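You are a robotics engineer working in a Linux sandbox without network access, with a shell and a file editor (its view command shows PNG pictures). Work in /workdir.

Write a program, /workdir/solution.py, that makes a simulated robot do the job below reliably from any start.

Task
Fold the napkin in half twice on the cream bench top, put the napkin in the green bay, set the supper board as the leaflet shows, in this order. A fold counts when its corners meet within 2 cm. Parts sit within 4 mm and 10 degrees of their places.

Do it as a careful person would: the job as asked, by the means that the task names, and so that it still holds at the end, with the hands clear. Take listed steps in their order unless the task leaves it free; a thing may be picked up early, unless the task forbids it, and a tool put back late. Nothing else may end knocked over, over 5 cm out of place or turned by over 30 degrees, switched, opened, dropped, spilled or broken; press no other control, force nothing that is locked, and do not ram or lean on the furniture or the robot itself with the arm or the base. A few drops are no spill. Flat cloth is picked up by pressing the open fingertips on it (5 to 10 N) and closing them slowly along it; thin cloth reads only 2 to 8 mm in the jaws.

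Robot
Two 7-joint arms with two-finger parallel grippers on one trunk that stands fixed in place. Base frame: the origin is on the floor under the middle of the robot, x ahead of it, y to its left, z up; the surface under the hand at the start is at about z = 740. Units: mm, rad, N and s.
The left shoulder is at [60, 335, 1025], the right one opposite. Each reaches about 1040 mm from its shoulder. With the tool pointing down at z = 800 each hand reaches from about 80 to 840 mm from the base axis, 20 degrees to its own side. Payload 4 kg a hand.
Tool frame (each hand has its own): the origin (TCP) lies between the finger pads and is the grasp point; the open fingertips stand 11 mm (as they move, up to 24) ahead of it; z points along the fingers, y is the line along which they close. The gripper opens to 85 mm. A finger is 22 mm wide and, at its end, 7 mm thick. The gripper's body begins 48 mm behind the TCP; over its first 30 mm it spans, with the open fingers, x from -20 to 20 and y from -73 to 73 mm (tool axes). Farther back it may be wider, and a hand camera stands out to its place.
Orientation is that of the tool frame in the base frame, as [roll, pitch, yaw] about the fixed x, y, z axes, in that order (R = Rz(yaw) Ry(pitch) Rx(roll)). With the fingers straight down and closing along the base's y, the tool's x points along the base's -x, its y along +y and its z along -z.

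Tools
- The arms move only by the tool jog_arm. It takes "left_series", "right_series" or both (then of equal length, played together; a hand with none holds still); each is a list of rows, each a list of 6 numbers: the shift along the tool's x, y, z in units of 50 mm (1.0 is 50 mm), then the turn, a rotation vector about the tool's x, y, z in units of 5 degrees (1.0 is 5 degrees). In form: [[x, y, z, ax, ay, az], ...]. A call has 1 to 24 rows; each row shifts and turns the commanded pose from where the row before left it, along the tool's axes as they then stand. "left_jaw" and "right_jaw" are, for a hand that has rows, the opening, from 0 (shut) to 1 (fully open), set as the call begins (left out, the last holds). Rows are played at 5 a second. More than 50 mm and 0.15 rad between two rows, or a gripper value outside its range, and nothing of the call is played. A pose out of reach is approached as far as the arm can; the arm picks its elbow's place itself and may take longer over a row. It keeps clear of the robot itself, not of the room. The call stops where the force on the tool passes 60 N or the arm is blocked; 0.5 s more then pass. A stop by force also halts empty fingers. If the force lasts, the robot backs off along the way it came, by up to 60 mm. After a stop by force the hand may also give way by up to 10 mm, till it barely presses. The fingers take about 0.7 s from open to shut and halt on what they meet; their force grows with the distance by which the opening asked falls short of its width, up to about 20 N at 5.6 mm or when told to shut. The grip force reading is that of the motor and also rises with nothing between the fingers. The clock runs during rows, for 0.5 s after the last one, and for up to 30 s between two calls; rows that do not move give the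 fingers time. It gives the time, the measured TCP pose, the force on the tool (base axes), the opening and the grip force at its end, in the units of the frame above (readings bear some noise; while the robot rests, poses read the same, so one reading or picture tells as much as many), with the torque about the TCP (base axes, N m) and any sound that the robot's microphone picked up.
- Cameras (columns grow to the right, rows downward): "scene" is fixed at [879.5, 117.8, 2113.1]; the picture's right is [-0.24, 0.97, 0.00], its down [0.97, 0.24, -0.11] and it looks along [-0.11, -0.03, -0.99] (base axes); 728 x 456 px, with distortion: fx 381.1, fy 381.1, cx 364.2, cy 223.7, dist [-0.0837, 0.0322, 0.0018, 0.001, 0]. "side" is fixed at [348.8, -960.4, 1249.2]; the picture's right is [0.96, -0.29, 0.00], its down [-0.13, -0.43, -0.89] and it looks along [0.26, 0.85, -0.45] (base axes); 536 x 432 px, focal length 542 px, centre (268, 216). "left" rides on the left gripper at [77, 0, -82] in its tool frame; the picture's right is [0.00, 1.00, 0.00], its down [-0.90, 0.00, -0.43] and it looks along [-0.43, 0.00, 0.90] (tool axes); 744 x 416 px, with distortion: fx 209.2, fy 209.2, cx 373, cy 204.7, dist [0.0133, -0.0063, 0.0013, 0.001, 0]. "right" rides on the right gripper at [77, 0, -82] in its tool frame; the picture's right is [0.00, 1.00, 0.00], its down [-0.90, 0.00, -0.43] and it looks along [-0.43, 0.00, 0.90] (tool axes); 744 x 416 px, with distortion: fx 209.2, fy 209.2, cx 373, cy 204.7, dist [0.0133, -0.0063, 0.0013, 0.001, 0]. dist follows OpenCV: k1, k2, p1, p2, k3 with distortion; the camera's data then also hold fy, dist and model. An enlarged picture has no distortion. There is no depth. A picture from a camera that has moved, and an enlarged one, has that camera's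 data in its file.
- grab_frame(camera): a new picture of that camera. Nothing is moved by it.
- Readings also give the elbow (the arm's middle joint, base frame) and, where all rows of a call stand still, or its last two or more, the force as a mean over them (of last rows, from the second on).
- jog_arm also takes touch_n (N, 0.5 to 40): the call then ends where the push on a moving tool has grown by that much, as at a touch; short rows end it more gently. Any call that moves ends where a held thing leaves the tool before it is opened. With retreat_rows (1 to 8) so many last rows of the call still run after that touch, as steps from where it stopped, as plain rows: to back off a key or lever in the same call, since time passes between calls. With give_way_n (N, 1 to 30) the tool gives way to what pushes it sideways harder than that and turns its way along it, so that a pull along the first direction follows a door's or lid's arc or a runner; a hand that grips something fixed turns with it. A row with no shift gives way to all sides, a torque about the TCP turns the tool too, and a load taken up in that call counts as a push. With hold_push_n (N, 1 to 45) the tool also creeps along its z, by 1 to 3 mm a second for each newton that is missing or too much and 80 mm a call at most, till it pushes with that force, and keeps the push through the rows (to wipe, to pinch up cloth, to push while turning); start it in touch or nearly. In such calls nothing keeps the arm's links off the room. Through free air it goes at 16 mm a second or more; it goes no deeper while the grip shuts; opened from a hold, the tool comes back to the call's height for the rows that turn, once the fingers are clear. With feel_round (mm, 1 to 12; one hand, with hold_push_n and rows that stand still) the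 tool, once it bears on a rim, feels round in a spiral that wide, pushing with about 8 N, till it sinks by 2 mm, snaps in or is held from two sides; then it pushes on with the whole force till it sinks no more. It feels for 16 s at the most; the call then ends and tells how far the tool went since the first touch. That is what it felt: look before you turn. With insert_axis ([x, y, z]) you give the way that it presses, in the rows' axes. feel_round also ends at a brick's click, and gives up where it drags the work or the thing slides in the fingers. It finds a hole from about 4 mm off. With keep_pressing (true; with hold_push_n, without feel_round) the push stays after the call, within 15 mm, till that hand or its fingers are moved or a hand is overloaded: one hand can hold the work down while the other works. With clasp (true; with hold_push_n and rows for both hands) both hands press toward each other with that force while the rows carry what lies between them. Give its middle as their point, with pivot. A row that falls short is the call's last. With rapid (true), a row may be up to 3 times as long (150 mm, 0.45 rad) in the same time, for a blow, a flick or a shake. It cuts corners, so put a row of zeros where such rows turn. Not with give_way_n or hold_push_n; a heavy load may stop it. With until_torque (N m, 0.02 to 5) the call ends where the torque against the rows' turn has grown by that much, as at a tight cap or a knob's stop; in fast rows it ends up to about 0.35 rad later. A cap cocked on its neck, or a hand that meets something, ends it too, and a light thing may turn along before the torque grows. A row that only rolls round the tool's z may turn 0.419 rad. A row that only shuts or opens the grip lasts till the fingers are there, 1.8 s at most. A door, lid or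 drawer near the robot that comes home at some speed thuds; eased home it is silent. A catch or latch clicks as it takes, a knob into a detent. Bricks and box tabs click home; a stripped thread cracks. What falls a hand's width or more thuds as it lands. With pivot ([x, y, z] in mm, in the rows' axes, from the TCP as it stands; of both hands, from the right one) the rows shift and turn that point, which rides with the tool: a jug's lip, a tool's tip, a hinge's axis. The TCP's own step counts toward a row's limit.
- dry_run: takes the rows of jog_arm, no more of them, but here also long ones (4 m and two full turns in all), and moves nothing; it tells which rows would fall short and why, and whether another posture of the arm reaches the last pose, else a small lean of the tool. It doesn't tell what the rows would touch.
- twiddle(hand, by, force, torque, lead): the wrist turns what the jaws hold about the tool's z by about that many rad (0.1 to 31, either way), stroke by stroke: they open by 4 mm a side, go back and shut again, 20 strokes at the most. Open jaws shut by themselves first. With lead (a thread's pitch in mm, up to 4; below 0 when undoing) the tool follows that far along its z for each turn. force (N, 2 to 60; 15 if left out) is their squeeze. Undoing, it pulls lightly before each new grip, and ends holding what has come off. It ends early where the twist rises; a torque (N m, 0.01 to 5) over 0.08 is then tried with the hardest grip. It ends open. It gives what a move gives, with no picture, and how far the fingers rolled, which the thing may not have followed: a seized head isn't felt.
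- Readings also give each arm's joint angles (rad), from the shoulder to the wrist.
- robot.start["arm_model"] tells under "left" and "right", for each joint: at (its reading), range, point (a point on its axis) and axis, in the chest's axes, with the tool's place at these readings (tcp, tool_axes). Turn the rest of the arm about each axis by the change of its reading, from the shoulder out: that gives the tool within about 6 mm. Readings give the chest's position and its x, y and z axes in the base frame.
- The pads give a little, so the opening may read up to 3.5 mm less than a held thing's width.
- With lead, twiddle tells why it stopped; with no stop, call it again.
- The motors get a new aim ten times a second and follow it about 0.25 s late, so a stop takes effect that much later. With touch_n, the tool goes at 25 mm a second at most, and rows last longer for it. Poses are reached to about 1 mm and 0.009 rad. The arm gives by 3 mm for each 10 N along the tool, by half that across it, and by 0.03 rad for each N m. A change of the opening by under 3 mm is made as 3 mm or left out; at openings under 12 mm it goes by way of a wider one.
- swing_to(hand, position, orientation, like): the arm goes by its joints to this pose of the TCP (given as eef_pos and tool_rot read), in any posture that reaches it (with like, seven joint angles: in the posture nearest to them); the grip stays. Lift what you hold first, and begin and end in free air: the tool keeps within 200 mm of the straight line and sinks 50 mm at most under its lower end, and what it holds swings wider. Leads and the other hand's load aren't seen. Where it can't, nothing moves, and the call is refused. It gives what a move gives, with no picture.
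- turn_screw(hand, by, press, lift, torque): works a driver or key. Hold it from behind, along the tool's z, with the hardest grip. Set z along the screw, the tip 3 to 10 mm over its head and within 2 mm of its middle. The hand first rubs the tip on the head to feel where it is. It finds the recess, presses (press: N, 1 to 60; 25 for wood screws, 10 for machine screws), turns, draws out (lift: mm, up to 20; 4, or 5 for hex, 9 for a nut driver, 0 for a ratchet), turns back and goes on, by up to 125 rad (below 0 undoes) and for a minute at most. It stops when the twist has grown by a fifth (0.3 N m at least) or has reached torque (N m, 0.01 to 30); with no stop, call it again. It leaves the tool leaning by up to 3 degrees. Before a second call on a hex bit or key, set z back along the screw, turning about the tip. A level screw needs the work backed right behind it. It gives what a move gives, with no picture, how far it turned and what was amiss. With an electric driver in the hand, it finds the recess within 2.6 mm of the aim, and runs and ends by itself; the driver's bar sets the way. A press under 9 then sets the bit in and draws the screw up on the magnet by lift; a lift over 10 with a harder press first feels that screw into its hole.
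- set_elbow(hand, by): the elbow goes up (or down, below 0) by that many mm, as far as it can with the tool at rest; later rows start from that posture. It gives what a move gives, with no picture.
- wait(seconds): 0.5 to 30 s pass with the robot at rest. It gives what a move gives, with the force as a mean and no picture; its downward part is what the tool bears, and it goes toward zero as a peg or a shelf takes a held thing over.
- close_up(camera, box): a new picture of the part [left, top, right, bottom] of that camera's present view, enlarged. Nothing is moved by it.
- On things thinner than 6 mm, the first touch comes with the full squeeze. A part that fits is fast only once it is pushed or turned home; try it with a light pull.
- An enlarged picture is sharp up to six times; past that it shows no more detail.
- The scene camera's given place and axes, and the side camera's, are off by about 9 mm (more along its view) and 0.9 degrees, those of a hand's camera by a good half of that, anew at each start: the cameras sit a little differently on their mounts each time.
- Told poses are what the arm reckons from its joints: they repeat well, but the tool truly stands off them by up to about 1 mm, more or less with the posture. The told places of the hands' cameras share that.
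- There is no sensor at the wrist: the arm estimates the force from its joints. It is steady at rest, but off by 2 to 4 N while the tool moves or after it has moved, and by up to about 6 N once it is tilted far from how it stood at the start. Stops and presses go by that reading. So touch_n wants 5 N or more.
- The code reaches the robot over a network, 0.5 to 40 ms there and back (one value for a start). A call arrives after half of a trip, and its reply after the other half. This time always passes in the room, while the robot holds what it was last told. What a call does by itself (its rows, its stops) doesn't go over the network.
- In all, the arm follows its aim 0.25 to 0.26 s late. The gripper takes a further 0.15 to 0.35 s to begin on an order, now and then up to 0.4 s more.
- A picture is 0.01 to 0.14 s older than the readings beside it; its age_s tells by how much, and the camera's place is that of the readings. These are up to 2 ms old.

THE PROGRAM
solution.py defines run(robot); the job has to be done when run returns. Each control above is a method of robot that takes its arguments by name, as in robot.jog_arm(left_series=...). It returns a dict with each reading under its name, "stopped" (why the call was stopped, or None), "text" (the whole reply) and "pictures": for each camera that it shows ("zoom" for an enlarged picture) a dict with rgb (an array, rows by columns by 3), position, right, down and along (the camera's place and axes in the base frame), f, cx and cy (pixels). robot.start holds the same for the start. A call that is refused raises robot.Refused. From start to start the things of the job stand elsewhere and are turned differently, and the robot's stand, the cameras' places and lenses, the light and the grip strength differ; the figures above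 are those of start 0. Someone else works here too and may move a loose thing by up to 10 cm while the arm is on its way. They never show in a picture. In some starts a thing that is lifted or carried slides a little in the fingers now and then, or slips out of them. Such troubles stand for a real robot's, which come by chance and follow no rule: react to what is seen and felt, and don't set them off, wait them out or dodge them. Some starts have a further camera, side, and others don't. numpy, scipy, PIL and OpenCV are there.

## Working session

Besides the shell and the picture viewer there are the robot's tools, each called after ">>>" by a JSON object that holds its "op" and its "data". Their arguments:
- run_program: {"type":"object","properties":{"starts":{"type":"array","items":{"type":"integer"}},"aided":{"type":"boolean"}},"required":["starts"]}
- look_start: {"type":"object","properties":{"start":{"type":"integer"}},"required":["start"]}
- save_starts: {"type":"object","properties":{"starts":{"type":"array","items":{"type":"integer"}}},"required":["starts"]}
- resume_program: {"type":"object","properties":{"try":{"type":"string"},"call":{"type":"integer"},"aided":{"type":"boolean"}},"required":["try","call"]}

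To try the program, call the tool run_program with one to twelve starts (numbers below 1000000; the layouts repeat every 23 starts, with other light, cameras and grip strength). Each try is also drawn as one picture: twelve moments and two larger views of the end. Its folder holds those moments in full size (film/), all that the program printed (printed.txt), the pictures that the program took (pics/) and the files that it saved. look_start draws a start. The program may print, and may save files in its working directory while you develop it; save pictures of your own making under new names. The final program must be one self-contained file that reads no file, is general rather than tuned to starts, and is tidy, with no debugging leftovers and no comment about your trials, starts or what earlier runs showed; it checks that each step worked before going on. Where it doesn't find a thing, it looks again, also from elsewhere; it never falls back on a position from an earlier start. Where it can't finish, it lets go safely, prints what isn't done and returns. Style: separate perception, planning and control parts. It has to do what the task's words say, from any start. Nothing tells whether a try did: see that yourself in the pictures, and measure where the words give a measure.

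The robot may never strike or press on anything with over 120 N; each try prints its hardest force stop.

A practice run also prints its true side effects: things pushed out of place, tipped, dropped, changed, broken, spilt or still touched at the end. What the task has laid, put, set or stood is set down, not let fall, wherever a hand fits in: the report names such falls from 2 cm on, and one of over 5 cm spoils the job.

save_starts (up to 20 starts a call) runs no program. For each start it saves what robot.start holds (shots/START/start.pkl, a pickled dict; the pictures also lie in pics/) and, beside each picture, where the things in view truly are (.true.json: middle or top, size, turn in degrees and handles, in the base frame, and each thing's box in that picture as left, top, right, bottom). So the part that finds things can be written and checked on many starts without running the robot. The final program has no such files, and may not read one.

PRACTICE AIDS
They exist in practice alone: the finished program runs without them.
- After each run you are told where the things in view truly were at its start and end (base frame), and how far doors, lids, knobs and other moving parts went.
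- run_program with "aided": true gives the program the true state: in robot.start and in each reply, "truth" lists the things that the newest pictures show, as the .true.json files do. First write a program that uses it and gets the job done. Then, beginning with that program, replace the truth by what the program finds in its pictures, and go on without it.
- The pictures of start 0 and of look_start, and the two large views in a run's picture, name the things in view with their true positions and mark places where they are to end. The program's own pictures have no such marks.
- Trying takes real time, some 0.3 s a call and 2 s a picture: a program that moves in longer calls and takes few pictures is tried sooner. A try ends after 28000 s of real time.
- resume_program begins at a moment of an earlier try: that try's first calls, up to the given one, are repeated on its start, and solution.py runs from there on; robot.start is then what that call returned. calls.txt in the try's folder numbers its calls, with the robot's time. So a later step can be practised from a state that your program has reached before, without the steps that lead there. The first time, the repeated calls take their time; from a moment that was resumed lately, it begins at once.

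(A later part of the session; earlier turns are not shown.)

```bash
cd /workdir && cat src/6_planning_cloth.py
```

```text
# ---------------------------------------------------------------- the napkin: pulling and sliding it

OVERHANG = 110.0    # how far past the bench's end a corner may be drawn
LEG = 170.0         # the longest slide between two looks


def fingertips(point, axes, opening=0.0):
    """The tool's pose that puts the lowest part of its fingertips at a point."""
    low = np.clip(-axes[2, :2] / 0.05, -1, 1) * (0.9 * PAD, 5)
    return Pose(point - axes @ [*low, tip_length(opening)], axes)


class Room:
    """Where on the bench top there is room for the napkin."""

    def __init__(self, world):
        self.world, self.bench = world, world.bench

    def inside(self, points, aside=0.0):
        """How far points lie within the bench's edges; `aside` moves its two ends out."""
        return (np.divide(BENCH_SIZE, 2) + (0, aside) - np.abs(self.bench.into(points)[..., :2])).min(-1)

    def free_side(self, near, margin=0.0):
        """The way to the end of the bench, near a point, that nothing stands on, and where along it that end begins."""
        columns, board = self.world.columns[1:], self.world.board
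        way = self.bench.R[:, 1] * np.sign((near - board.p) @ self.bench.R[:, 1])
        return way, np.max(columns[:, :2] @ way[:2] + columns[:, 2], initial=board.p @ way + BOARD_HALF[0] + margin)

    def free_end(self, points, near, aside=0.0):
        """How far points lie within that end of the bench."""
        way, limit = self.free_side(near, 40)
        return np.minimum(points @ way - limit, self.inside(points, aside))


def least_lean(arm, points, sides, opening=0.0):
    """How much the tool must lean toward `sides` to put its fingertips at points; arrays broadcast."""
    leans = np.arange(0, 1.5, 0.025)
    offset = (points - arm.shoulder)[..., None, :]
    length = WRIST + tip_length(opening)
    stretch = np.sqrt((offset[..., 0] - length * np.sin(leans) * np.cos(sides)[..., None]) ** 2
                      + (offset[..., 1] - length * np.sin(leans) * np.sin(sides)[..., None]) ** 2
                      + (offset[..., 2] + length * np.cos(leans)) ** 2)
    return np.where(stretch < REACH - 3, leans, 2.0).min(-1)


def held_pose(arm, held, point, axes):
    """The tool's pose with what it holds at a point, tilted as little as the arm's reach allows."""
    sides = arm.outward(point) + np.pi / 2 + np.radians(np.arange(-80, 81, 5))
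    tilts = -(np.arange(0, 1.5, 0.02)[:, None, None] * toward(sides)).reshape(-1, 3)
    options = Rotation.from_rotvec(tilts).as_matrix() @ axes
    stretch = np.linalg.norm(point - options @ (held + (0, 0, WRIST)) - arm.shoulder, axis=1)
    best = options[np.argmin((tilts ** 2).sum(1) + np.maximum(stretch - REACH, 0))]
    return Pose(point - best @ held, best)


@dataclass
class Pull:
    """A pull on the napkin: the points that the fingers pass, and which way its corner points at each."""
    points: np.ndarray
    headings: np.ndarray

    def poses(self, arm, inward=0.0, height=22.0):
        """The tool's pose for the pinch, `inward` from the first point, and its poses on the way."""
        spot, turns = self.points[0], self.headings - self.headings[0]
        twists = turns - [wrap(arm.outward(point) - arm.outward(spot)) for point in self.points]

        def effort(offset):
            side = self.headings[0] + offset
            twist = np.abs(wrap(side - arm.outward(spot)) + twists).max()
            return (least_lean(arm, spot, np.array(side)) + 0.4 * abs(wrap(offset, np.pi))
                    + 0.05 * twist + 2 * max(0.0, twist - 2.5))

        side = self.headings[0] + min(np.arange(16) * np.pi / 8, key=effort)
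        grasp = spot - inward * toward(self.headings[0])
        pinch = fingertips(grasp, tool_axes(side, float(least_lean(arm, grasp, np.array(side)))))
        return pinch, [held_pose(arm, pinch.into(spot), point + UP * height, tool_axes(side + turn))
                       for point, turn in zip(self.points[1:], turns[1:])]


def plan_pull(arm, room, cloth, tip, worth, overhang=OVERHANG):
    """The score of the best pull on a tip, and that pull.

    The napkin is taken to follow like a trailer. `worth` rates pulls by how far they turn the napkin
    and how far they draw it out. It may pass the bench's ends by `overhang`.
    """
    start = tip.spot
    offsets, bends, breaks = (each.ravel() for each in np.meshgrid(
        np.radians(np.arange(-90, 91, 10)), np.linspace(-0.008, 0.008, 17), (0, 8, 16)))
    points, axles = np.tile(start, (len(bends), 1)), np.tile(above(cloth.middle), (len(bends), 1))
    length = np.full(len(bends), norm(start - axles[0]))
    first, heading = bearing(start - axles[0]), tip.outward + offsets
    width = np.abs((cloth.outline - cloth.middle) @ toward(first + np.pi / 2)).max()
    tail = cloth.depth(cloth.middle, first)
    gain, alive = np.zeros(len(bends)), np.ones(len(bends), bool)
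    trace, best = [(points, np.zeros(len(bends)))], (0.0, 0, 0)

    def margins(ahead):
        aside = np.cross(UP, ahead) * np.minimum(width + 0.15 * gain, max(width, 190))[:, None]
        body = np.stack([axles + aside, axles - aside, axles - ahead * tail, points + INSET * ahead, points], 1)
        return room.free_end(body, cloth.middle, overhang) + (15, 15, 15, -20, -50)

    slack = np.minimum(margins(toward(first + gain)), 0)
    for index in range(1, 33):
        heading = heading + 20 * bends * (index > breaks)
        points = points + 20 * toward(heading)
        reach = np.linalg.norm(points - axles, axis=1)
        ahead = (points - axles) / reach[:, None]
        alive &= reach > length - 25
        more = np.maximum(reach - length, 0)
        gain, length = gain + more, np.minimum(length + 0.4 * more, np.maximum(length, DIAGONAL / 2 - INSET))
        axles = points - ahead * np.minimum(reach, length)[:, None]
        alive &= ((margins(ahead) > slack - 8).all(1) & (room.bench.into(points)[:, 0] < 200)
                  & (np.linalg.norm((points - arm.shoulder)[:, :2], axis=1) < REACH + 230))
        turns = trace[-1][1] + wrap(bearing(ahead) - first - trace[-1][1])
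        trace.append((points, turns))
        scores = (worth(turns, gain) - 2 * index - 20 * np.abs(offsets) - 1000 * np.abs(bends)
                  - 0.4 * np.maximum(-room.inside(points), 0))
        scores[~alive | (np.abs(turns) > 2.7)] = -1
        best = max(best, (scores.max(), int(scores.argmax()), index))
    score, choice, count = best
    points, turns = (np.array([step[k][choice] for step in trace[:count + 1]]) for k in (0, 1))
    return score, Pull(points, tip.outward + turns)


def plan_opening(arm, room, cloth, last):
    """The pull that is likeliest to open the napkin further, or None. `last` is the pull before it, if any.

    One that ends away from the robot is preferred, for the hem that trails then faces the front edge.
    """
    tips = [tip for tip in cloth.tips() if room.inside(tip.spot, OVERHANG + 40) > 10]
    options = [(0.0, None)]
    for tip in tips[:6]:
        wanted = 2 * (DIAGONAL - cloth.depth(tip.p, tip.outward)) + 40

        def worth(turns, gain):
            return np.minimum(gain, wanted) * (1 + 0.2 * np.cos(tip.outward + turns - room.bench.yaw))

        score, pull = plan_pull(arm, room, cloth, tip, worth, OVERHANG if last else -25)
        trust = 1.0 if tip.lattice > 0.55 else 0.7 if tip.true else 0.2
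        fresh = last is None or norm(tip.spot - last.points[-1]) > 70
        options.append((score * trust * (1.0 if fresh else 0.25), pull))
    return max(options, key=lambda option: option[0])[1]


def plan_peel(arm, hem, opening):
    """The pinch on the top layer at a hem, and the tool poses that turn that layer back like a page."""
    spot, inward = above(hem.frame.out([25, 0, 0])), hem.frame.R[:, 0]
    side = arm.outward(spot) + wrap(hem.frame.yaw + np.pi / 2 - arm.outward(spot), np.pi)
    pinch = fingertips(spot, tool_axes(side, float(least_lean(arm, spot, np.array(side), opening))))
    stops = ((10, 40, 0), (55, 92, 0.1), (125, 110, 0.2), (190, 75, 0.3), (225, 24, 0.3))
    return pinch.raised(5), [held_pose(arm, pinch.into(spot), spot + run * inward + height * UP,
                                       rot(tilt * np.cross(inward, UP)) @ pinch.R) for run, height, tilt in stops]


def shove_poses(arm, frames, opening):
    """Tool poses that press on the cloth and take it along through these frames."""
    points = np.array([frame.p for frame in frames])
    turns = np.unwrap([frame.yaw for frame in frames])
    options = [arm.outward(points.mean(0)) + offset + turns - turns.mean() for offset in np.radians([0, 20, -20, 40, -40])]
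    sides = min(options, key=lambda each: least_lean(arm, points, each, opening).max())
    lean = least_lean(arm, points, sides, opening).max()
    return [fingertips(point, tool_axes(side, lean), opening) for point, side in zip(points, sides)]


def between(*frames):
    """Frames at short steps along the way through these."""
    return [frames[0]] + [first.blend(second, share) for first, second in zip(frames, frames[1:]) for share in np.arange(1, 6) / 5]


def strain(arm, points):
    """The lean that it takes an arm to press on the farthest of these points."""
    return float(least_lean(arm, points, arm.outward(points)).max())


def distances(hem, goal):
    """How far a hem's corners are from their places, if it is to lie in a frame."""
    return np.linalg.norm(hem.corners() - hem.at(goal).corners(), axis=1)


def plan_slide(arms, hem, goal):
    """One slide that takes a whole hem toward a frame.

    Returns the frames that each pressing hand goes through, and the hem as it should then lie. Both
    hands slide a corner each if they reach; else one draws a corner, and the other corner trails.
    """
    aim = hem.frame.blend(goal, min(1.0, LEG / max(distances(hem, goal).max(), 1.0)))
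    ways = {hand: [frame.along(48, side * (hem.half - 25 + 0.6 * index)) for index, frame in enumerate(between(hem.frame, aim))]
            for hand, side in zip(HANDS, SIDES)}
    if (max(strain(arms[hand], np.array([frame.p for frame in way])) for hand, way in ways.items()) < 0.75
            and abs(wrap(hem.frame.yaw - goal.yaw)) < 1.2):
        return ways, hem.at(aim)
    corners, goals, options = hem.corners(), hem.at(goal.along(55)).corners(), []
    for hand, index, turn, length in product(HANDS, (0, 1), np.radians(np.arange(-30, 111, 10)), np.arange(50, LEG + 1, 30)):
        side, ends = SIDES[index], corners.copy()
        shift = length * toward(hem.frame.yaw + side * (np.pi / 2 + turn))
        for _ in range(8):
            ends[index] += shift / 8
            ends[1 - index] = ends[index] + 2 * hem.half * unit(ends[1 - index] - ends[index])
        start, after = hem.frame.along(35, side * (hem.half - 30)), Hem.between(*ends)
        end = after.frame.along(35, side * (hem.half - 30))
        cost = (np.linalg.norm(ends - goals, axis=1).sum() + 300 * max(0.0, strain(arms[hand], np.array([start.p, end.p])) - 0.4)
                + 5 * np.maximum(30 - goal.into(ends)[:, 0], 0).sum() + 5 * np.maximum(np.abs(goal.into(ends)[:, 1]) - np.maximum(
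                    np.abs(goal.into(corners)[:, 1]), hem.half), 0).sum())
        options.append((cost, {hand: between(start, end)}, after))
    return min(options, key=lambda option: option[0])[1:]


# ---------------------------------------------------------------- the napkin: holding it by both faces

LIP = 22.0          # how far a hem is made to hang over the bench's front edge
APEX = 38.0         # and the corner of the folded napkin
NEAREST = 295.0     # the nearest that the wrist should come to the shoulder
PLATE = ((50.0, 0.0), (118.0, 455.0))   # middle and half sizes of the plate that the arms stand on, level with the bench

# Stops of the lower fingertip: x from the front edge, height, and the opening. It comes in under the drooping
# hem and swings that up, then stays put as the fingers close. It never slides inward, or the cloth would buckle.
JAWS = 56.0
DEPTH = 17.0        # how far within a hem the fingertips end
SCOOPING = ((-12, -32, JAWS), (-2, -25, JAWS), (-2, -19, JAWS))
CLOSING = ((-3, -5, JAWS), (-3, -4, 42), (-3, -3, 28), (-3, -1, 14), (-3, 1, 0))
# Stops of the shut fingertips: x from the front edge, height, and the tilt that is wished for.
HANGING = ((0, 50, 0.3), (-10, 150, 0.5), (-30, 325, 1.2))
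LAYING = ((-30, 235, 1.2), (50, 230, 1.2), (130, 195, 1.0), (220, 160, 0.75), (205, 130, 0.7), (150, 115, 0.7), (100, 75, 0.7))
RAISING = ((150, 130, 0.7), (130, 240, 0.8), (50, 325, 1.0), (-30, 325, 1.2))
# The same, with x from where the fingertips end.
LANDING = ((18, 42, 0.7), (3, 28, 0.7), (6, 18, 0.7))
LEAVING = ((-36, 32, 0.7), (-50, 130, 0.7))
BEDDING = ((220, 260, 0.8), (220, 195, 0.8), (185, 172, 0.8), (135, 148, 0.8), (85, 112, 0.8), (38, 65, 0.9), (10, 34, 0.9), (0, 22, 0.9))
QUITTING = ((-32, 48, 0.9), (-45, 130, 0.9))


@dataclass
class Clamp:
    """A hand's hold on both faces of the cloth, in a level frame whose x axis points into the cloth.

    The fingers stand at `y`, swung about their closing line. They tilt about the frame's y axis alone.
    """
    hand: str
    arm: Arm
    y: float
    swing: float
    tilt: float     # as it takes hold

    @property
    def back(self):
        """How far the middle of the fingertips stays behind a stop's x, so that their corner does."""
        return 3 + PAD * abs(np.sin(self.swing))

    def under(self, frame, x, height, opening):
        """The tool's pose with the foremost corner of its lower fingertip at a stop."""
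        shut = self.pose(frame, x + 3, height)
        return shut.along(0, np.sign(shut.R[2, 1]) * opening / 2, tip_length(0) - tip_length(opening))

    def entry(self, frame):
        """The tool's poses from over the front edge down past the hem. It comes in the way that it points."""
        low = self.under(frame, *SCOOPING[0])
        back = low.moved(-28 / np.cos(self.swing) * toward(frame.yaw + self.swing))
        return [self.pose(frame, 10, 190, self.tilt + 0.25), back.raised(90), back, low]

    def pose(self, frame, x, height, tilt=None):
        inner = -SIDES[HANDS.index(self.hand)]
        axes = (frame.R @ rot([0, self.tilt if tilt is None else tilt, 0]) @ spin(self.swing)
                @ np.array([[0, 0, 1], [inner, 0, 0], [0, inner, 0]]))
        return Pose(frame.out([x - self.back, self.y, height]) - tip_length(0) * axes[:, 2], axes)

    def tilts(self, frame, stops):
        """The tilts nearest to those wished for that the arm reaches with its gripper off the surface, and their cost."""
        x, height, wish = np.array(stops, float).T[..., None]
        tilts, length = np.arange(0.1, 1.35, 0.025), WRIST + tip_length(0)
        ahead, down = np.cos(self.swing) * np.cos(tilts), np.cos(self.swing) * np.sin(tilts)
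        shoulder = frame.into(self.arm.shoulder)
        stretch = np.sqrt((x - self.back - length * ahead - shoulder[0]) ** 2 + (height + length * down - shoulder[2]) ** 2
                          + (self.y - length * np.sin(self.swing) - shoulder[1]) ** 2)
        sunk = 68 * np.cos(tilts) - 72 * down - height + 4
        costs = 0.3 * np.abs(tilts - wish) + 0.05 * outside(stretch, NEAREST, REACH - 5) + 0.5 * np.maximum(sunk, 0)
        return tilts[costs.argmin(1)], costs.min(1).sum()

    def poses(self, frame, stops):
        return [self.pose(frame, x, height, tilt) for (x, height, _), tilt in zip(stops, self.tilts(frame, stops)[0])]

    def width(self):
        """How far the hand's camera stands out toward the other hand."""
        return 100 * np.cos(self.swing) - 96 * abs(np.sin(self.swing))


def outside(values, low, high):
    return np.maximum(np.maximum(low - values, values - high), 0)


def taking_cost(arms, room, clamp, frame):
    """How awkward it is to take hold at the front edge: for the arm's reach, the robot's body and what stands beside the bench."""
    wrist = lathe([(46, z) for z in range(-120, -361, -40)], 8)
    poses = clamp.entry(frame)[2:]
    points = np.vstack([pose.out(np.vstack([gripper_points(JAWS), wrist])) for pose in poses])
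    plate = np.maximum((np.abs(points[:, :2] - PLATE[0]) - PLATE[1]).max(1), points[:, 2] - TOP)
    bases = [np.linalg.norm((points - arm.shoulder)[:, :2], axis=1).min() - 50 for arm in arms.values()]
    beside = np.maximum(BENCH_SIZE[1] / 2 - np.abs(room.bench.into(points)[:, 1]), points[:, 2] - TOP)
    stretch = np.array([clamp.arm.stretch(pose) for pose in poses])
    return (0.1 * outside(np.array([plate.min(), beside.min(), *bases]), 18, np.inf).sum()
            + 0.05 * outside(stretch, NEAREST, REACH).sum() + 1.2 * (clamp.tilt - 0.25) + 0.6 * clamp.swing ** 2)


def clamp_options(arms, room, frame, hand, reach):
    """The ways for a hand to take hold of cloth that ends so far to its side of a frame, each with its cost."""
    side = SIDES[HANDS.index(hand)]
    for swing, tilt in product(np.arange(0.1, 1.01, 0.1), (0.25, 0.4, 0.55, 0.7)):
        clamp = Clamp(hand, arms[hand], side * max(reach - 15 - 12 * swing, 0), -side * swing, tilt)
        yield taking_cost(arms, room, clamp, frame), clamp


def hold_frame(hem, front):
    """The frame, in place of one on the front edge, in which the fingers close on a hem that hangs over it."""
    x, y, _ = front.into(hem.corners()).T
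    return Hem.between(*front.out(np.c_[np.minimum(x + DEPTH + 3, 0), y, np.zeros(2)])).frame


def plan_clamps(arms, room, frame, half):
    """The cost of folding from a hem that overhangs the front edge at a frame, and each hand's hold for that."""
    stops = HANGING + LAYING + tuple((x + 45, height, tilt) for x, height, tilt in LANDING)
    options = [[(cost + clamp.tilts(frame, stops)[1], clamp) for cost, clamp in clamp_options(arms, room, frame, hand, half)]
               for hand in HANDS]
    return min(((left[0] + right[0] + 0.1 * max(0.0, 18 + left[1].width() + right[1].width() - left[1].y + right[1].y),
                 (left[1], right[1])) for left, right in product(*options)), key=lambda option: option[0])


def stations(room, front, near, half):
    """The frames on the front edge, at the bench's free end, with this much room to each side."""
    way, limit = room.free_side(near)
    first = limit - front.p @ way + half + 22
    last = (room.bench.p - front.p) @ way + BENCH_SIZE[1] / 2 - half
    return [front.moved(way * shift) for shift in np.arange(first, max(last, first + 1), 20)]


def plan_station(arms, room, front, near, half):
    """The frame on the front edge from which a hem of this half length is best folded."""
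    frames = stations(room, front, near, half)
    costs = [plan_clamps(arms, room, frame, half)[0] + max(0.0, 0.3 - 0.2 * index) + norm(frame.p - near) / 1500
             for index, frame in enumerate(frames)]
    DBG("  station", half, front.into(frames[np.argmin(costs)].p)[1].round(), np.round(costs, 1).tolist())
    return frames[np.argmin(costs)]


@dataclass
class Delivery:
    """How the folded napkin goes to the bay. Both frames are where its open corner is held, with x along its diagonal."""
    clamp: Clamp
    station: Pose
    bed: Pose

    def way(self, station):
        """The tool's poses from the front edge to the bay's floor."""
        top = BEDDING[0][1] + DECK
        start, end = station.along(30), self.bed.along(BEDDING[0][0], 0, -DECK)
        carry = [pose for frame in between(start, end)[:-1] for pose in self.clamp.poses(frame, [(0, top, 0.8)])]
        return self.clamp.poses(station, HANGING[:2]) + carry + self.clamp.poses(self.bed, BEDDING)


def plan_delivery(arms, room, front, near):
    """The hand, the hold and the diagonal of the bay by which the folded napkin is best laid there."""
    world, options = room.world, []
    bay = Pose.level(world.board.out(BAY_MIDDLE), world.board.yaw, DECK)
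    beds = [bay.turned(np.pi / 4 + turn * np.pi / 2).along(APEX - SQUARE_DIAGONAL / 2 + 3) for turn in range(4)]
    for hand, station in product(HANDS, stations(room, front, near, SQUARE_DIAGONAL / 2 + 15)[::2]):
        for cost, clamp in clamp_options(arms, room, station, hand, 0):
            cost += clamp.tilts(station, HANGING[:2] + ((30, 272, 0.8),))[1] + norm(station.p - near) / 1500
            options += [(cost + clamp.tilts(bed, BEDDING + QUITTING)[1] + 0.2 * abs(wrap(bed.yaw - front.yaw)) ** 2,
                         Delivery(clamp, station, bed)) for bed in beds]

    def crowding(plan):
        points = np.vstack([pose.out(gripper_points(16)[24:]) for pose in plan.clamp.poses(plan.bed, BEDDING[-1:] + QUITTING[:1])])
        return 0.1 * max(0.0, 10 - world.clearance(points))

    options.sort(key=lambda option: option[0])
    cost, plan = min(((cost + crowding(plan), plan) for cost, plan in options[:400]), key=lambda option: option[0])
    DBG("  delivery", plan.clamp.hand, round(cost, 2), "crowd", round(crowding(plan), 2), round(plan.clamp.swing, 1), plan.clamp.tilt, front.into(plan.station.p)[1].round(), round(np.degrees(wrap(plan.bed.yaw - front.yaw))), np.round(plan.clamp.tilts(plan.bed, BEDDING)[0], 2).tolist())
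    return plan
```

```bash
cd /workdir && cat src/4_perception_cloth.py src/5_planning.py
```

```text
# ---------------------------------------------------------------- the napkin

def find_front(view, front):
    """Corrects a frame on the bench's front edge by a view from over the bench. None if the edge doesn't show."""
    xs, ys = np.arange(-45, 45.1, 0.5), np.arange(-300, 301, 5.0)
    warmth = view.sample(view.rgb[..., 0] - view.rgb[..., 2], front.out([[(x, y, 0) for x in xs] for y in ys]))
    rise = np.nan_to_num(warmth[:, 8:] - warmth[:, :-8])
    shows = rise.max(1) > 12
    if shows.sum() < 40:
        return None
    xs, ys = xs[rise.argmax(1) + 4][shows], ys[shows]
    fit = least_squares(lambda line: line[0] - line[1] * ys / LEVER - xs, [np.median(xs), 0], loss="cauchy")
    return front.along(fit.x[0]).turned(fit.x[1] / LEVER) if np.sum(np.abs(fit.fun) < 1.5) > 35 else None


@dataclass
class Tip:
    """A point of the napkin's outline. `lattice` tells how much it looks like a true corner."""
    p: np.ndarray
    outward: float
    angle: float
    lattice: float

    @property
    def plain(self):
        """A corner that lies flat shows its cell."""
        return self.lattice > 0.42

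    @property
    def true(self):
        """A pleated corner is sharper than any fold's end."""
        return self.plain or self.angle < 1.3

    @property
    def spot(self):
        """Where it is pinched."""
        return above(self.p - INSET * toward(self.outward))


@dataclass
class Hem:
    """An edge of the napkin: a frame at its middle with x pointing into the cloth, and half its length."""
    frame: Pose
    half: float
    flaws: tuple = (0.0, 0.0)   # how far its left and its right corner are out of true

    @staticmethod
    def between(left, right, flaws=(0.0, 0.0)):
        return Hem(Pose.level((left + right) / 2, bearing(left - right) - np.pi / 2), norm(flat(left - right)) / 2, flaws)

    @property
    def whole(self):
        """Whether it is a whole side of the napkin, and not the end of the once folded strip."""
        return self.half > SIDE / 3

    @property
    def height(self):
        return 2.0 if self.whole else 4.5

    def corners(self):
        return self.frame.out([(0, side * self.half, 0) for side in SIDES])

    def at(self, frame):
        return replace(self, frame=frame)


class Cloth:
    """The napkin as it shows from above: its outline, and the white lines on it."""
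    STEP = 1.5

    def __init__(self, view, frame, half):
        self.frame, self.half = frame, half
        points = grid(frame, half, half, self.STEP)
        red, yellow = view.sample(view.red, points), view.sample(view.yellow, points)
        mask = ((red > 0.5) & (yellow < 0.3) | (red > 0.33) & (yellow < 0.06)).astype(np.uint8)
        mask = cv2.morphologyEx(cv2.morphologyEx(mask, cv2.MORPH_CLOSE, disc(9)), cv2.MORPH_OPEN, disc(3))
        contours = cv2.findContours(mask, cv2.RETR_EXTERNAL, cv2.CHAIN_APPROX_NONE)[0]
        contour = max(contours, key=cv2.contourArea, default=np.zeros((1, 1, 2), np.int32))
        self.mask = cv2.drawContours(np.zeros_like(mask), [contour], 0, 1, -1)
        self.share = self.mask.sum() * (self.STEP / SIDE) ** 2
        if self.share < 0.05:
            raise Unseen("the napkin does not show")
        unseen = np.pad(np.isnan(red), 1, constant_values=True)
        self.whole = not np.any(unseen & (cv2.dilate(np.pad(self.mask, 1), disc(5)) > 0))
        self.middle = points[self.mask > 0].mean(0)
        self.white = np.nan_to_num(1 - red / np.nanpercentile(red[self.mask > 0], 65))
        self.outline = self.even(points[contour[:, 0, 1], contour[:, 0, 0]])

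    @staticmethod
    def even(points, pitch=2.0):
        """A closed line, smoothed and counterclockwise, with its points evenly spaced."""
        points = sum(np.roll(points, shift, 0) for shift in (-1, 0, 1)) / 3
        if np.cross(points - points[0], np.roll(points, -1, 0) - points[0])[:, 2].sum() < 0:
            points = points[::-1]
        points = np.vstack([points, points[:1]])
        along = np.r_[0, np.cumsum(np.linalg.norm(np.diff(points, axis=0), axis=1))]
        return np.column_stack([np.interp(np.arange(0, along[-1], pitch), along, axis) for axis in points.T])

    def sample(self, image, points):
        """One of its images at a two-dimensional array of points."""
        cells = ((self.frame.into(points)[..., :2] + self.half) / self.STEP - 0.5).astype(np.float32)
        return cv2.remap(image.astype(np.float32), cells[..., 1], cells[..., 0], cv2.INTER_LINEAR)

    def depth(self, point, outward):
        """How far the napkin goes back from a point."""
        return float(np.max((point - self.outline) @ toward(outward)))

    def reach(self, frame):
        """How far the outline goes along a frame's x axis; 0 if it doesn't cross that."""
        local = frame.into(self.outline)
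        near = local[np.abs(local[:, 1]) < 9, 0]
        return float(np.median(near[near > near.max() - 15])) if near.size else 0.0

    def white_line(self, frame):
        """The x of the white line that crosses a frame's x axis close by its origin; NaN if none shows."""
        offsets = np.arange(-18, 18.1, 0.5)
        points = frame.out([[(x, y, 0) for x in offsets] for y in range(-18, 19, 2)])
        profile = np.median(self.sample(self.white, points), axis=0)
        weights = np.maximum(profile - 0.6 * profile.max(), 0) * (np.abs(offsets - offsets[profile.argmax()]) < 7)
        return float(weights @ offsets / weights.sum()) if profile.max() - profile.min() > 0.25 else np.nan

    def ledge(self, frame, line=1):
        """How far the outline lies past the top layer's hem that a frame's x axis points to, by a white line."""
        return 6 - self.white_line(frame.along(self.reach(frame) - HEM - (line - 1) * CELL - 6))

    def within_corner(self, frame, side):
        """Frames within the corner near a frame's origin that point to its two edges: back along x, and to that side."""
        inner = frame.along(32, -32 * side)
        for _ in range(2):
            inner = inner.along(32 - self.reach(inner.turned(np.pi)))
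            inner = inner.along(0, side * (self.reach(inner.turned(side * np.pi / 2)) - 32))
        return inner.turned(np.pi), inner.turned(side * np.pi / 2)

    def corner(self, hem, side, front):
        """Where a corner of a hem truly lies, and how far it is out of true.

        Of two layers the mean counts. A hem that droops past the bench's front edge is
        measured by its second white line, and counts as if it stuck straight out.
        """
        back, aside = self.within_corner(hem.frame.along(0, side * hem.half), side)
        outward = back.R[:, 0] + aside.R[:, 0]
        square = back.p + 32 * outward
        near = self.outline[np.argsort(np.linalg.norm(self.outline - square, axis=1))[:15]]
        tip = near[np.argmax(near @ outward)] + 1.5 * outward
        ledges = np.nan_to_num([self.ledge(back), self.ledge(aside)], nan=CELL / 2)
        insets = np.clip(ledges - 3, 0, 16) / 2
        if front.into(square)[0] < -3:
            tip, ledges[0] = square, 0.0
            insets[0] = np.nan_to_num(-11 - self.white_line(back.along(32 + 11 - HEM - CELL)))
        flaw = max(np.abs(ledges).max(), norm(flat(tip - square)))
        return above(tip - insets[0] * back.R[:, 0] - insets[1] * aside.R[:, 0]), float(flaw)

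    def hem(self, expected, front):
        """The hem that lies about where one is expected."""
        for _ in range(2):
            points, flaws = zip(*(self.corner(expected, side, front) for side in SIDES))
            expected = Hem.between(*points, flaws)
        return expected

    def gap(self, frame, side, folds):
        """How far apart the napkin's own corners lie, after so many folds, at the corner near a frame's origin.

        Where a fold lies behind a hem, a lower layer that doesn't show lacks what the top one has too much.
        """
        misses = []
        for index, edge in enumerate(self.within_corner(frame, side)):
            excess = self.reach(edge) + self.reach(edge.turned(np.pi)) - HALF_FOLDED
            misses.append(max(abs(np.nan_to_num(self.ledge(edge), nan=SIDE)), 1.4 * excess * (index < folds)))
        return float(np.hypot(*misses))

    def box(self):
        """The rectangle that fits the outline: its frame, with x along the shorter side, and half sizes."""
        middle, sides, degrees = cv2.minAreaRect(self.outline[:, :2].astype(np.float32))

        def misses(values):
            local = np.abs(Pose.level(values[:2], values[2] / LEVER).into(self.outline)[:, :2])
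            return (local - values[3:]).max(1)

        start = [*middle, np.radians(degrees) * LEVER, *np.divide(sides, 2)]
        x, y, turn, *half = least_squares(misses, start, loss="cauchy", f_scale=3.0).x
        frame = Pose.level((x, y), turn / LEVER + np.pi / 2 * (half[0] > half[1]))
        return frame, np.sort(half)

    def askew(self, *sides):
        """By how much its outline differs from a rectangle with these sides, the shorter first."""
        frame, half = self.box()
        misses = (np.abs(frame.into(self.outline)[:, :2]) - half).max(1)
        return float(max(np.abs(2 * half - sides).max(), np.percentile(np.abs(misses), 90)))

    def line_strength(self, corner, edge, across):
        """How plainly a white line runs along an edge, a cell away from it."""
        along = np.linspace(6, 62, 20)
        offsets = np.array([(near, near + slant) for near in np.arange(31, 45, 1.5) for slant in np.arange(-9, 10, 3)])
        away = offsets[:, :1] + (offsets[:, 1:] - offsets[:, :1]) * along / 62
        points = corner + along[:, None] * edge + away[..., None] * across
        line = self.sample(self.white, points) - self.sample(self.white, points - 9 * across)
        return float(np.percentile(line, 30, axis=1).max())

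    def tips(self):
        """The outline's sharp points, the likeliest true corner first."""
        line = self.outline
        ahead, behind = (np.roll(line, -24 * sign, 0) - np.roll(line, -4 * sign, 0) for sign in (1, -1))
        angles = np.arctan2(np.cross(ahead, behind)[:, 2], (ahead * behind).sum(1)) % (2 * np.pi)
        bulge = np.cross(np.roll(line, -9, 0) - line, np.roll(line, 9, 0) - line)[:, 2] / -np.linalg.norm(
            np.roll(line, -9, 0) - np.roll(line, 9, 0), axis=1)
        tips = []
        for index in np.argsort(bulge):
            if bulge[index] > -4.5:
                break
            if angles[index] < 2.4 and all(norm(line[index] - tip.p) > 35 for tip in tips):
                first, second = unit(ahead[index]), unit(behind[index])
                outward = bearing(first) + angles[index] / 2 + np.pi
                point = line[index] + 3 * toward(outward)
                lattice = min(self.line_strength(point, first, second), self.line_strength(point, second, first))
                tips.append(Tip(point, wrap(outward), angles[index], lattice))
        return sorted(tips, key=lambda tip: -tip.lattice)

    def hems(self):
        """The edges that may be whole hems of the napkin. A corner that doesn't show plainly counts as flawed."""
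        found = []
        for left, right in permutations(self.tips(), 2):
            hem = Hem.between(left.p, right.p, tuple(0.0 if tip.plain else 15.0 if tip.true else 30.0 for tip in (left, right)))
            askew = [wrap(tip.outward - hem.frame.yaw - side * 0.75 * np.pi) for tip, side in zip((left, right), SIDES)]
            if (0.8 < 2 * hem.half / SIDE < 1.07 and np.abs(askew).max() < 0.6 and sum(hem.flaws) < 50
                    and hem.frame.into(self.outline)[:, 0].min() > -40):
                found.append(hem)
        return found


# ======================================================================================
# Planning
# ======================================================================================

OPENING = 85.0
WRIST = 310.0       # from the TCP back to the wrist
REACH = 715.0       # the farthest that the wrist should be from the shoulder
PAD = 11.0          # half a finger's width
HOVER = 75.0        # how far over its grasp a hand stops to look
SPARE = 12.0        # how much wider than a part the fingers open


def tip_length(opening):
    """How far the fingertips stand ahead of the TCP."""
    return float(np.interp(opening, (0, 25, 42, 64, 85), (23.9, 23.9, 22.0, 17.6, 11.0)))


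def tool_axes(side, lean=0.0, roll=0.0):
    """Fingers down and the camera toward `side`; a lean points the fingers that way too."""
    return spin(side) @ rot([roll, 0, 0]) @ rot([0, -lean, 0]) @ np.diag([1.0, -1.0, -1.0])


class Arm:
    """What an arm can reach."""

    def __init__(self, model, chest):
        self.shoulder = np.array(model["point"][1]) + chest
        self.pan_sign = np.sign(model["axis"][0][2])
        self.roll_sign = np.sign(np.dot(model["axis"][6], model["tool_axes"][2]))

    def stretch(self, pose):
        return norm(pose.out([0, 0, -WRIST]) - self.shoulder)

    def reaches(self, *poses):
        return all(self.stretch(pose) < REACH for pose in poses)

    def outward(self, point):
        return bearing(point - self.shoulder)

    def posture(self, pose):
        """Rough joint angles for a pose, from which each joint has room: the elbow up and a little out.

        For a tool that is near level the forearm rolls outward, so that the wrist bends sideways.
        """
        level = 1 + pose.R[2, 2]
        pan = self.pan_sign * self.outward(pose.out([0, 0, -WRIST]))
        return [float(angle) for angle in (pan - 0.3, 0.8, -0.4, 1.8, 0.3 + 1.8 * level, 1.0, 0.0)]

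    def way(self, start, goal, last_joint):
        """Poses from start to goal that roll the wrist the way which keeps it off its stops."""
        change = Rotation.from_matrix(start.R.T @ goal.R).as_quat()
        twist = wrap(2 * np.arctan2(change[2], change[3]))
        swing = rotvec(start.R.T @ goal.R @ spin(-twist))
        drift = wrap(self.outward(goal.p) - self.outward(start.p))
        twist = min((twist, twist - np.sign(twist) * 2 * np.pi),
                    key=lambda turn: abs(last_joint + self.roll_sign * (turn + drift)))
        count = int(1 + np.hypot(twist, norm(swing)) / 0.28)
        return [Pose(start.p + share * (goal.p - start.p), start.R @ rot(share * swing) @ spin(share * twist))
                for share in np.arange(1, count + 1) / count]

    def rest_pose(self):
        side = np.sign(self.shoulder[1]) * 0.75
        return Pose(above(self.shoulder + 370 * toward(side), 360), tool_axes(side, 0.2))

    def vantage(self, camera, point, distance, turn=0.0, lean=0.44, aim=0.12):
        """A tool pose whose camera faces the point from about this far, leaning as much as it must."""
        side = self.outward(point)
        for extra in np.arange(0, 0.9, 0.04):
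            axes = rot(-(lean + extra) * toward(side + np.pi / 2)) @ tool_axes(side + turn)
            sight = axes @ camera.R @ unit([0, -aim, 1])
            pose = Pose(point - distance * sight - axes @ camera.p, axes)
            if self.reaches(pose):
                break
        while not self.reaches(pose):
            pose = pose.moved(-10 * toward(side))
        return pose


def gripper_points(opening):
    """Points on the outside of the fingers, the gripper's body and the camera, in the tool frame."""
    tip, half = tip_length(opening), opening / 2
    sections = [(PAD, half, tip), (PAD, half + 7, tip), (PAD, half + 12, tip - 12), (PAD, half + 13, tip - 30),
                (18, half + 28, tip - 48), (20, 25, -48), (20, 73, -55), (38, 60, -90)]
    points = [(sx * x, sy * y, z) for x, y, z in sections for sx in (-1, 0, 1) for sy in (-1, 1)]
    points += [(x, y, z) for x, z in ((50, -72), (75, -64), (100, -72)) for y in (-24, 0, 24)]
    return np.array(points, float)


def columns(part):
    """Rows of x, y, radius and top z of upright cylinders that hold a part."""
    kind, pose = part.kind, part.pose
    if kind is CARROT:
        centres = pose.out([(x, 0, 9) for x in np.linspace(-45, 45, 7)])
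        return np.c_[centres[:, :2], np.linspace(15, 10, 7), centres[:, 2] + np.linspace(17, 7, 7)]
    centres = pose.out([(0, 0, h) for h in np.linspace(0, kind.height, 4)])
    top = centres[:, 2].max() + kind.radius * norm(pose.R[:2, 2])
    return np.c_[centres[:, :2], np.full(4, kind.radius), np.full(4, top)]


class Surroundings:
    """The things that a hand has to keep clear of."""

    def __init__(self, bench, board, parts):
        self.bench, self.board = bench, board
        self.columns = np.vstack([np.array([[0.0, 0.0, 0.0, 0.0]])] + [columns(part) for part in parts])

    def clearance(self, points):
        """The least distance from these points to the parts, the board and its bay."""
        aside = np.linalg.norm(points[:, None, :2] - self.columns[:, :2], axis=2) - self.columns[:, 2]
        least = np.maximum(aside, points[:, None, 2] - self.columns[:, 3]).min()
        local = self.board.into(points)
        for middle, half, top in (((0, 0), BOARD_HALF, DECK - 4), (BAY_MIDDLE[:2], (BAY_HALF + 6,) * 2, BAY_WALL + 6)):
            aside = (np.abs(local[:, :2] - middle) - half).max(1)
            least = min(least, np.maximum(aside, local[:, 2] - top).min())
        return float(least)

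    def cost(self, points):
        """Grows as the points come near a thing, or near the leaflet at the back of the bench."""
        local = self.bench.into(points)
        beyond = max(0.0, np.max(local[:, 0] - 0.3 * local[:, 2]) - 30)
        clearance = self.clearance(points)
        return 0.03 * max(0.0, 12 - clearance) + 0.5 * max(0.0, 3 - clearance) + 0.01 * beyond

    def carrying_height(self, start, goal, load, least):
        """The lowest lift over the goal at which tool and load pass clear of everything."""
        for lift in np.arange(least, 200, 8.0):
            ends = [Pose(np.r_[pose.p[:2], goal.p[2] + lift], pose.R) for pose in (start, goal)]
            way = [ends[0].blend(ends[1], share).out(load) for share in np.linspace(0, 1, 40)]
            if ends[0].p[2] > start.p[2] + 15 and self.clearance(np.vstack(way)) > 12:
                break
        return float(lift)


def grip_on(kind, side, lean, roll=0.0):
    """The tool's pose in a part's frame when it holds that part."""
    axes = tool_axes(side, lean, roll)
    tip = tip_length(kind.grip_width)
    contact = np.array([-np.clip(20 * np.sin(lean), -5, 5), 0, tip - 4])
    if kind is CARROT:
        pose = Pose(np.array([-4.0, 0, 9.6]) - axes @ contact, axes)
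    else:
        pose = Pose(-axes @ contact, axes)
    lowest = pose.out(gripper_points(kind.grip_width + SPARE * (kind is CARROT))[:12])[:, 2].min()
    if kind is CARROT:
        return pose.raised(np.clip(1.5 - lowest, -2, 2))
    return pose.raised(kind.grip_height - lowest)


@dataclass
class Transfer:
    """How a part is taken to its seat: by which hand and grip, and how it is turned at each end."""
    kind: Kind
    hand: str
    grip: Pose
    pick_yaw: float
    seat_turn: float

    def grasp(self, part):
        return Pose(part.pose.p, spin(self.pick_yaw)) @ self.grip


def plan_transfer(arms, world, part, seat):
    """The plainest way to take a part to its seat that is within reach and clear of other things."""
    kind = part.kind
    points = gripper_points(kind.grip_width + SPARE)
    if kind is CARROT:
        grips = [(side, lean, roll) for side in (0, np.pi) for lean in np.radians(np.arange(-30, 41, 10))
                 for roll in np.radians(np.arange(-30, 31, 5))]
    else:
        grips = [(0, lean, 0) for lean in np.radians(np.arange(0, 41, 4))]

    def rate(arm, grip, spot, yaw):
        tool = Pose(spot, spin(yaw)) @ grip
        off = wrap(tool.yaw - arm.outward(spot))
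        if abs(off) > 2.4 or not arm.reaches(tool, tool.raised(70)):
            return np.inf
        return 0.12 * off ** 2 + world.cost(tool.out(points))

    best, best_cost = None, np.inf
    for side, lean, roll in sorted(grips, key=lambda grip: abs(grip[1]) + 3 * abs(grip[2])):
        effort = abs(lean) + 3 * abs(roll)
        if effort > best_cost:
            break
        grip = grip_on(kind, side, lean, roll)
        for hand, arm in arms.items():
            turns = [0.0] if kind is CARROT else np.radians(np.arange(0, 360, 6))
            picks = [rate(arm, grip, part.pose.p, part.pose.yaw + turn) for turn in turns]
            places = [rate(arm, grip, seat.p, seat.yaw + turn) for turn in turns]
            costs = effort + np.add.outer(picks, places)
            if kind.period:
                costs[np.abs(wrap(np.subtract.outer(turns, turns), kind.period)) > 0.01] = np.inf
            pick, place = np.unravel_index(np.argmin(costs), costs.shape)
            if costs[pick, place] < best_cost:
                best_cost = costs[pick, place]
                best = Transfer(kind, hand, grip, part.pose.yaw + turns[pick], turns[place])
    if best is None:
        raise Failure(f"the {kind.name} is out of reach")
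    return best
```

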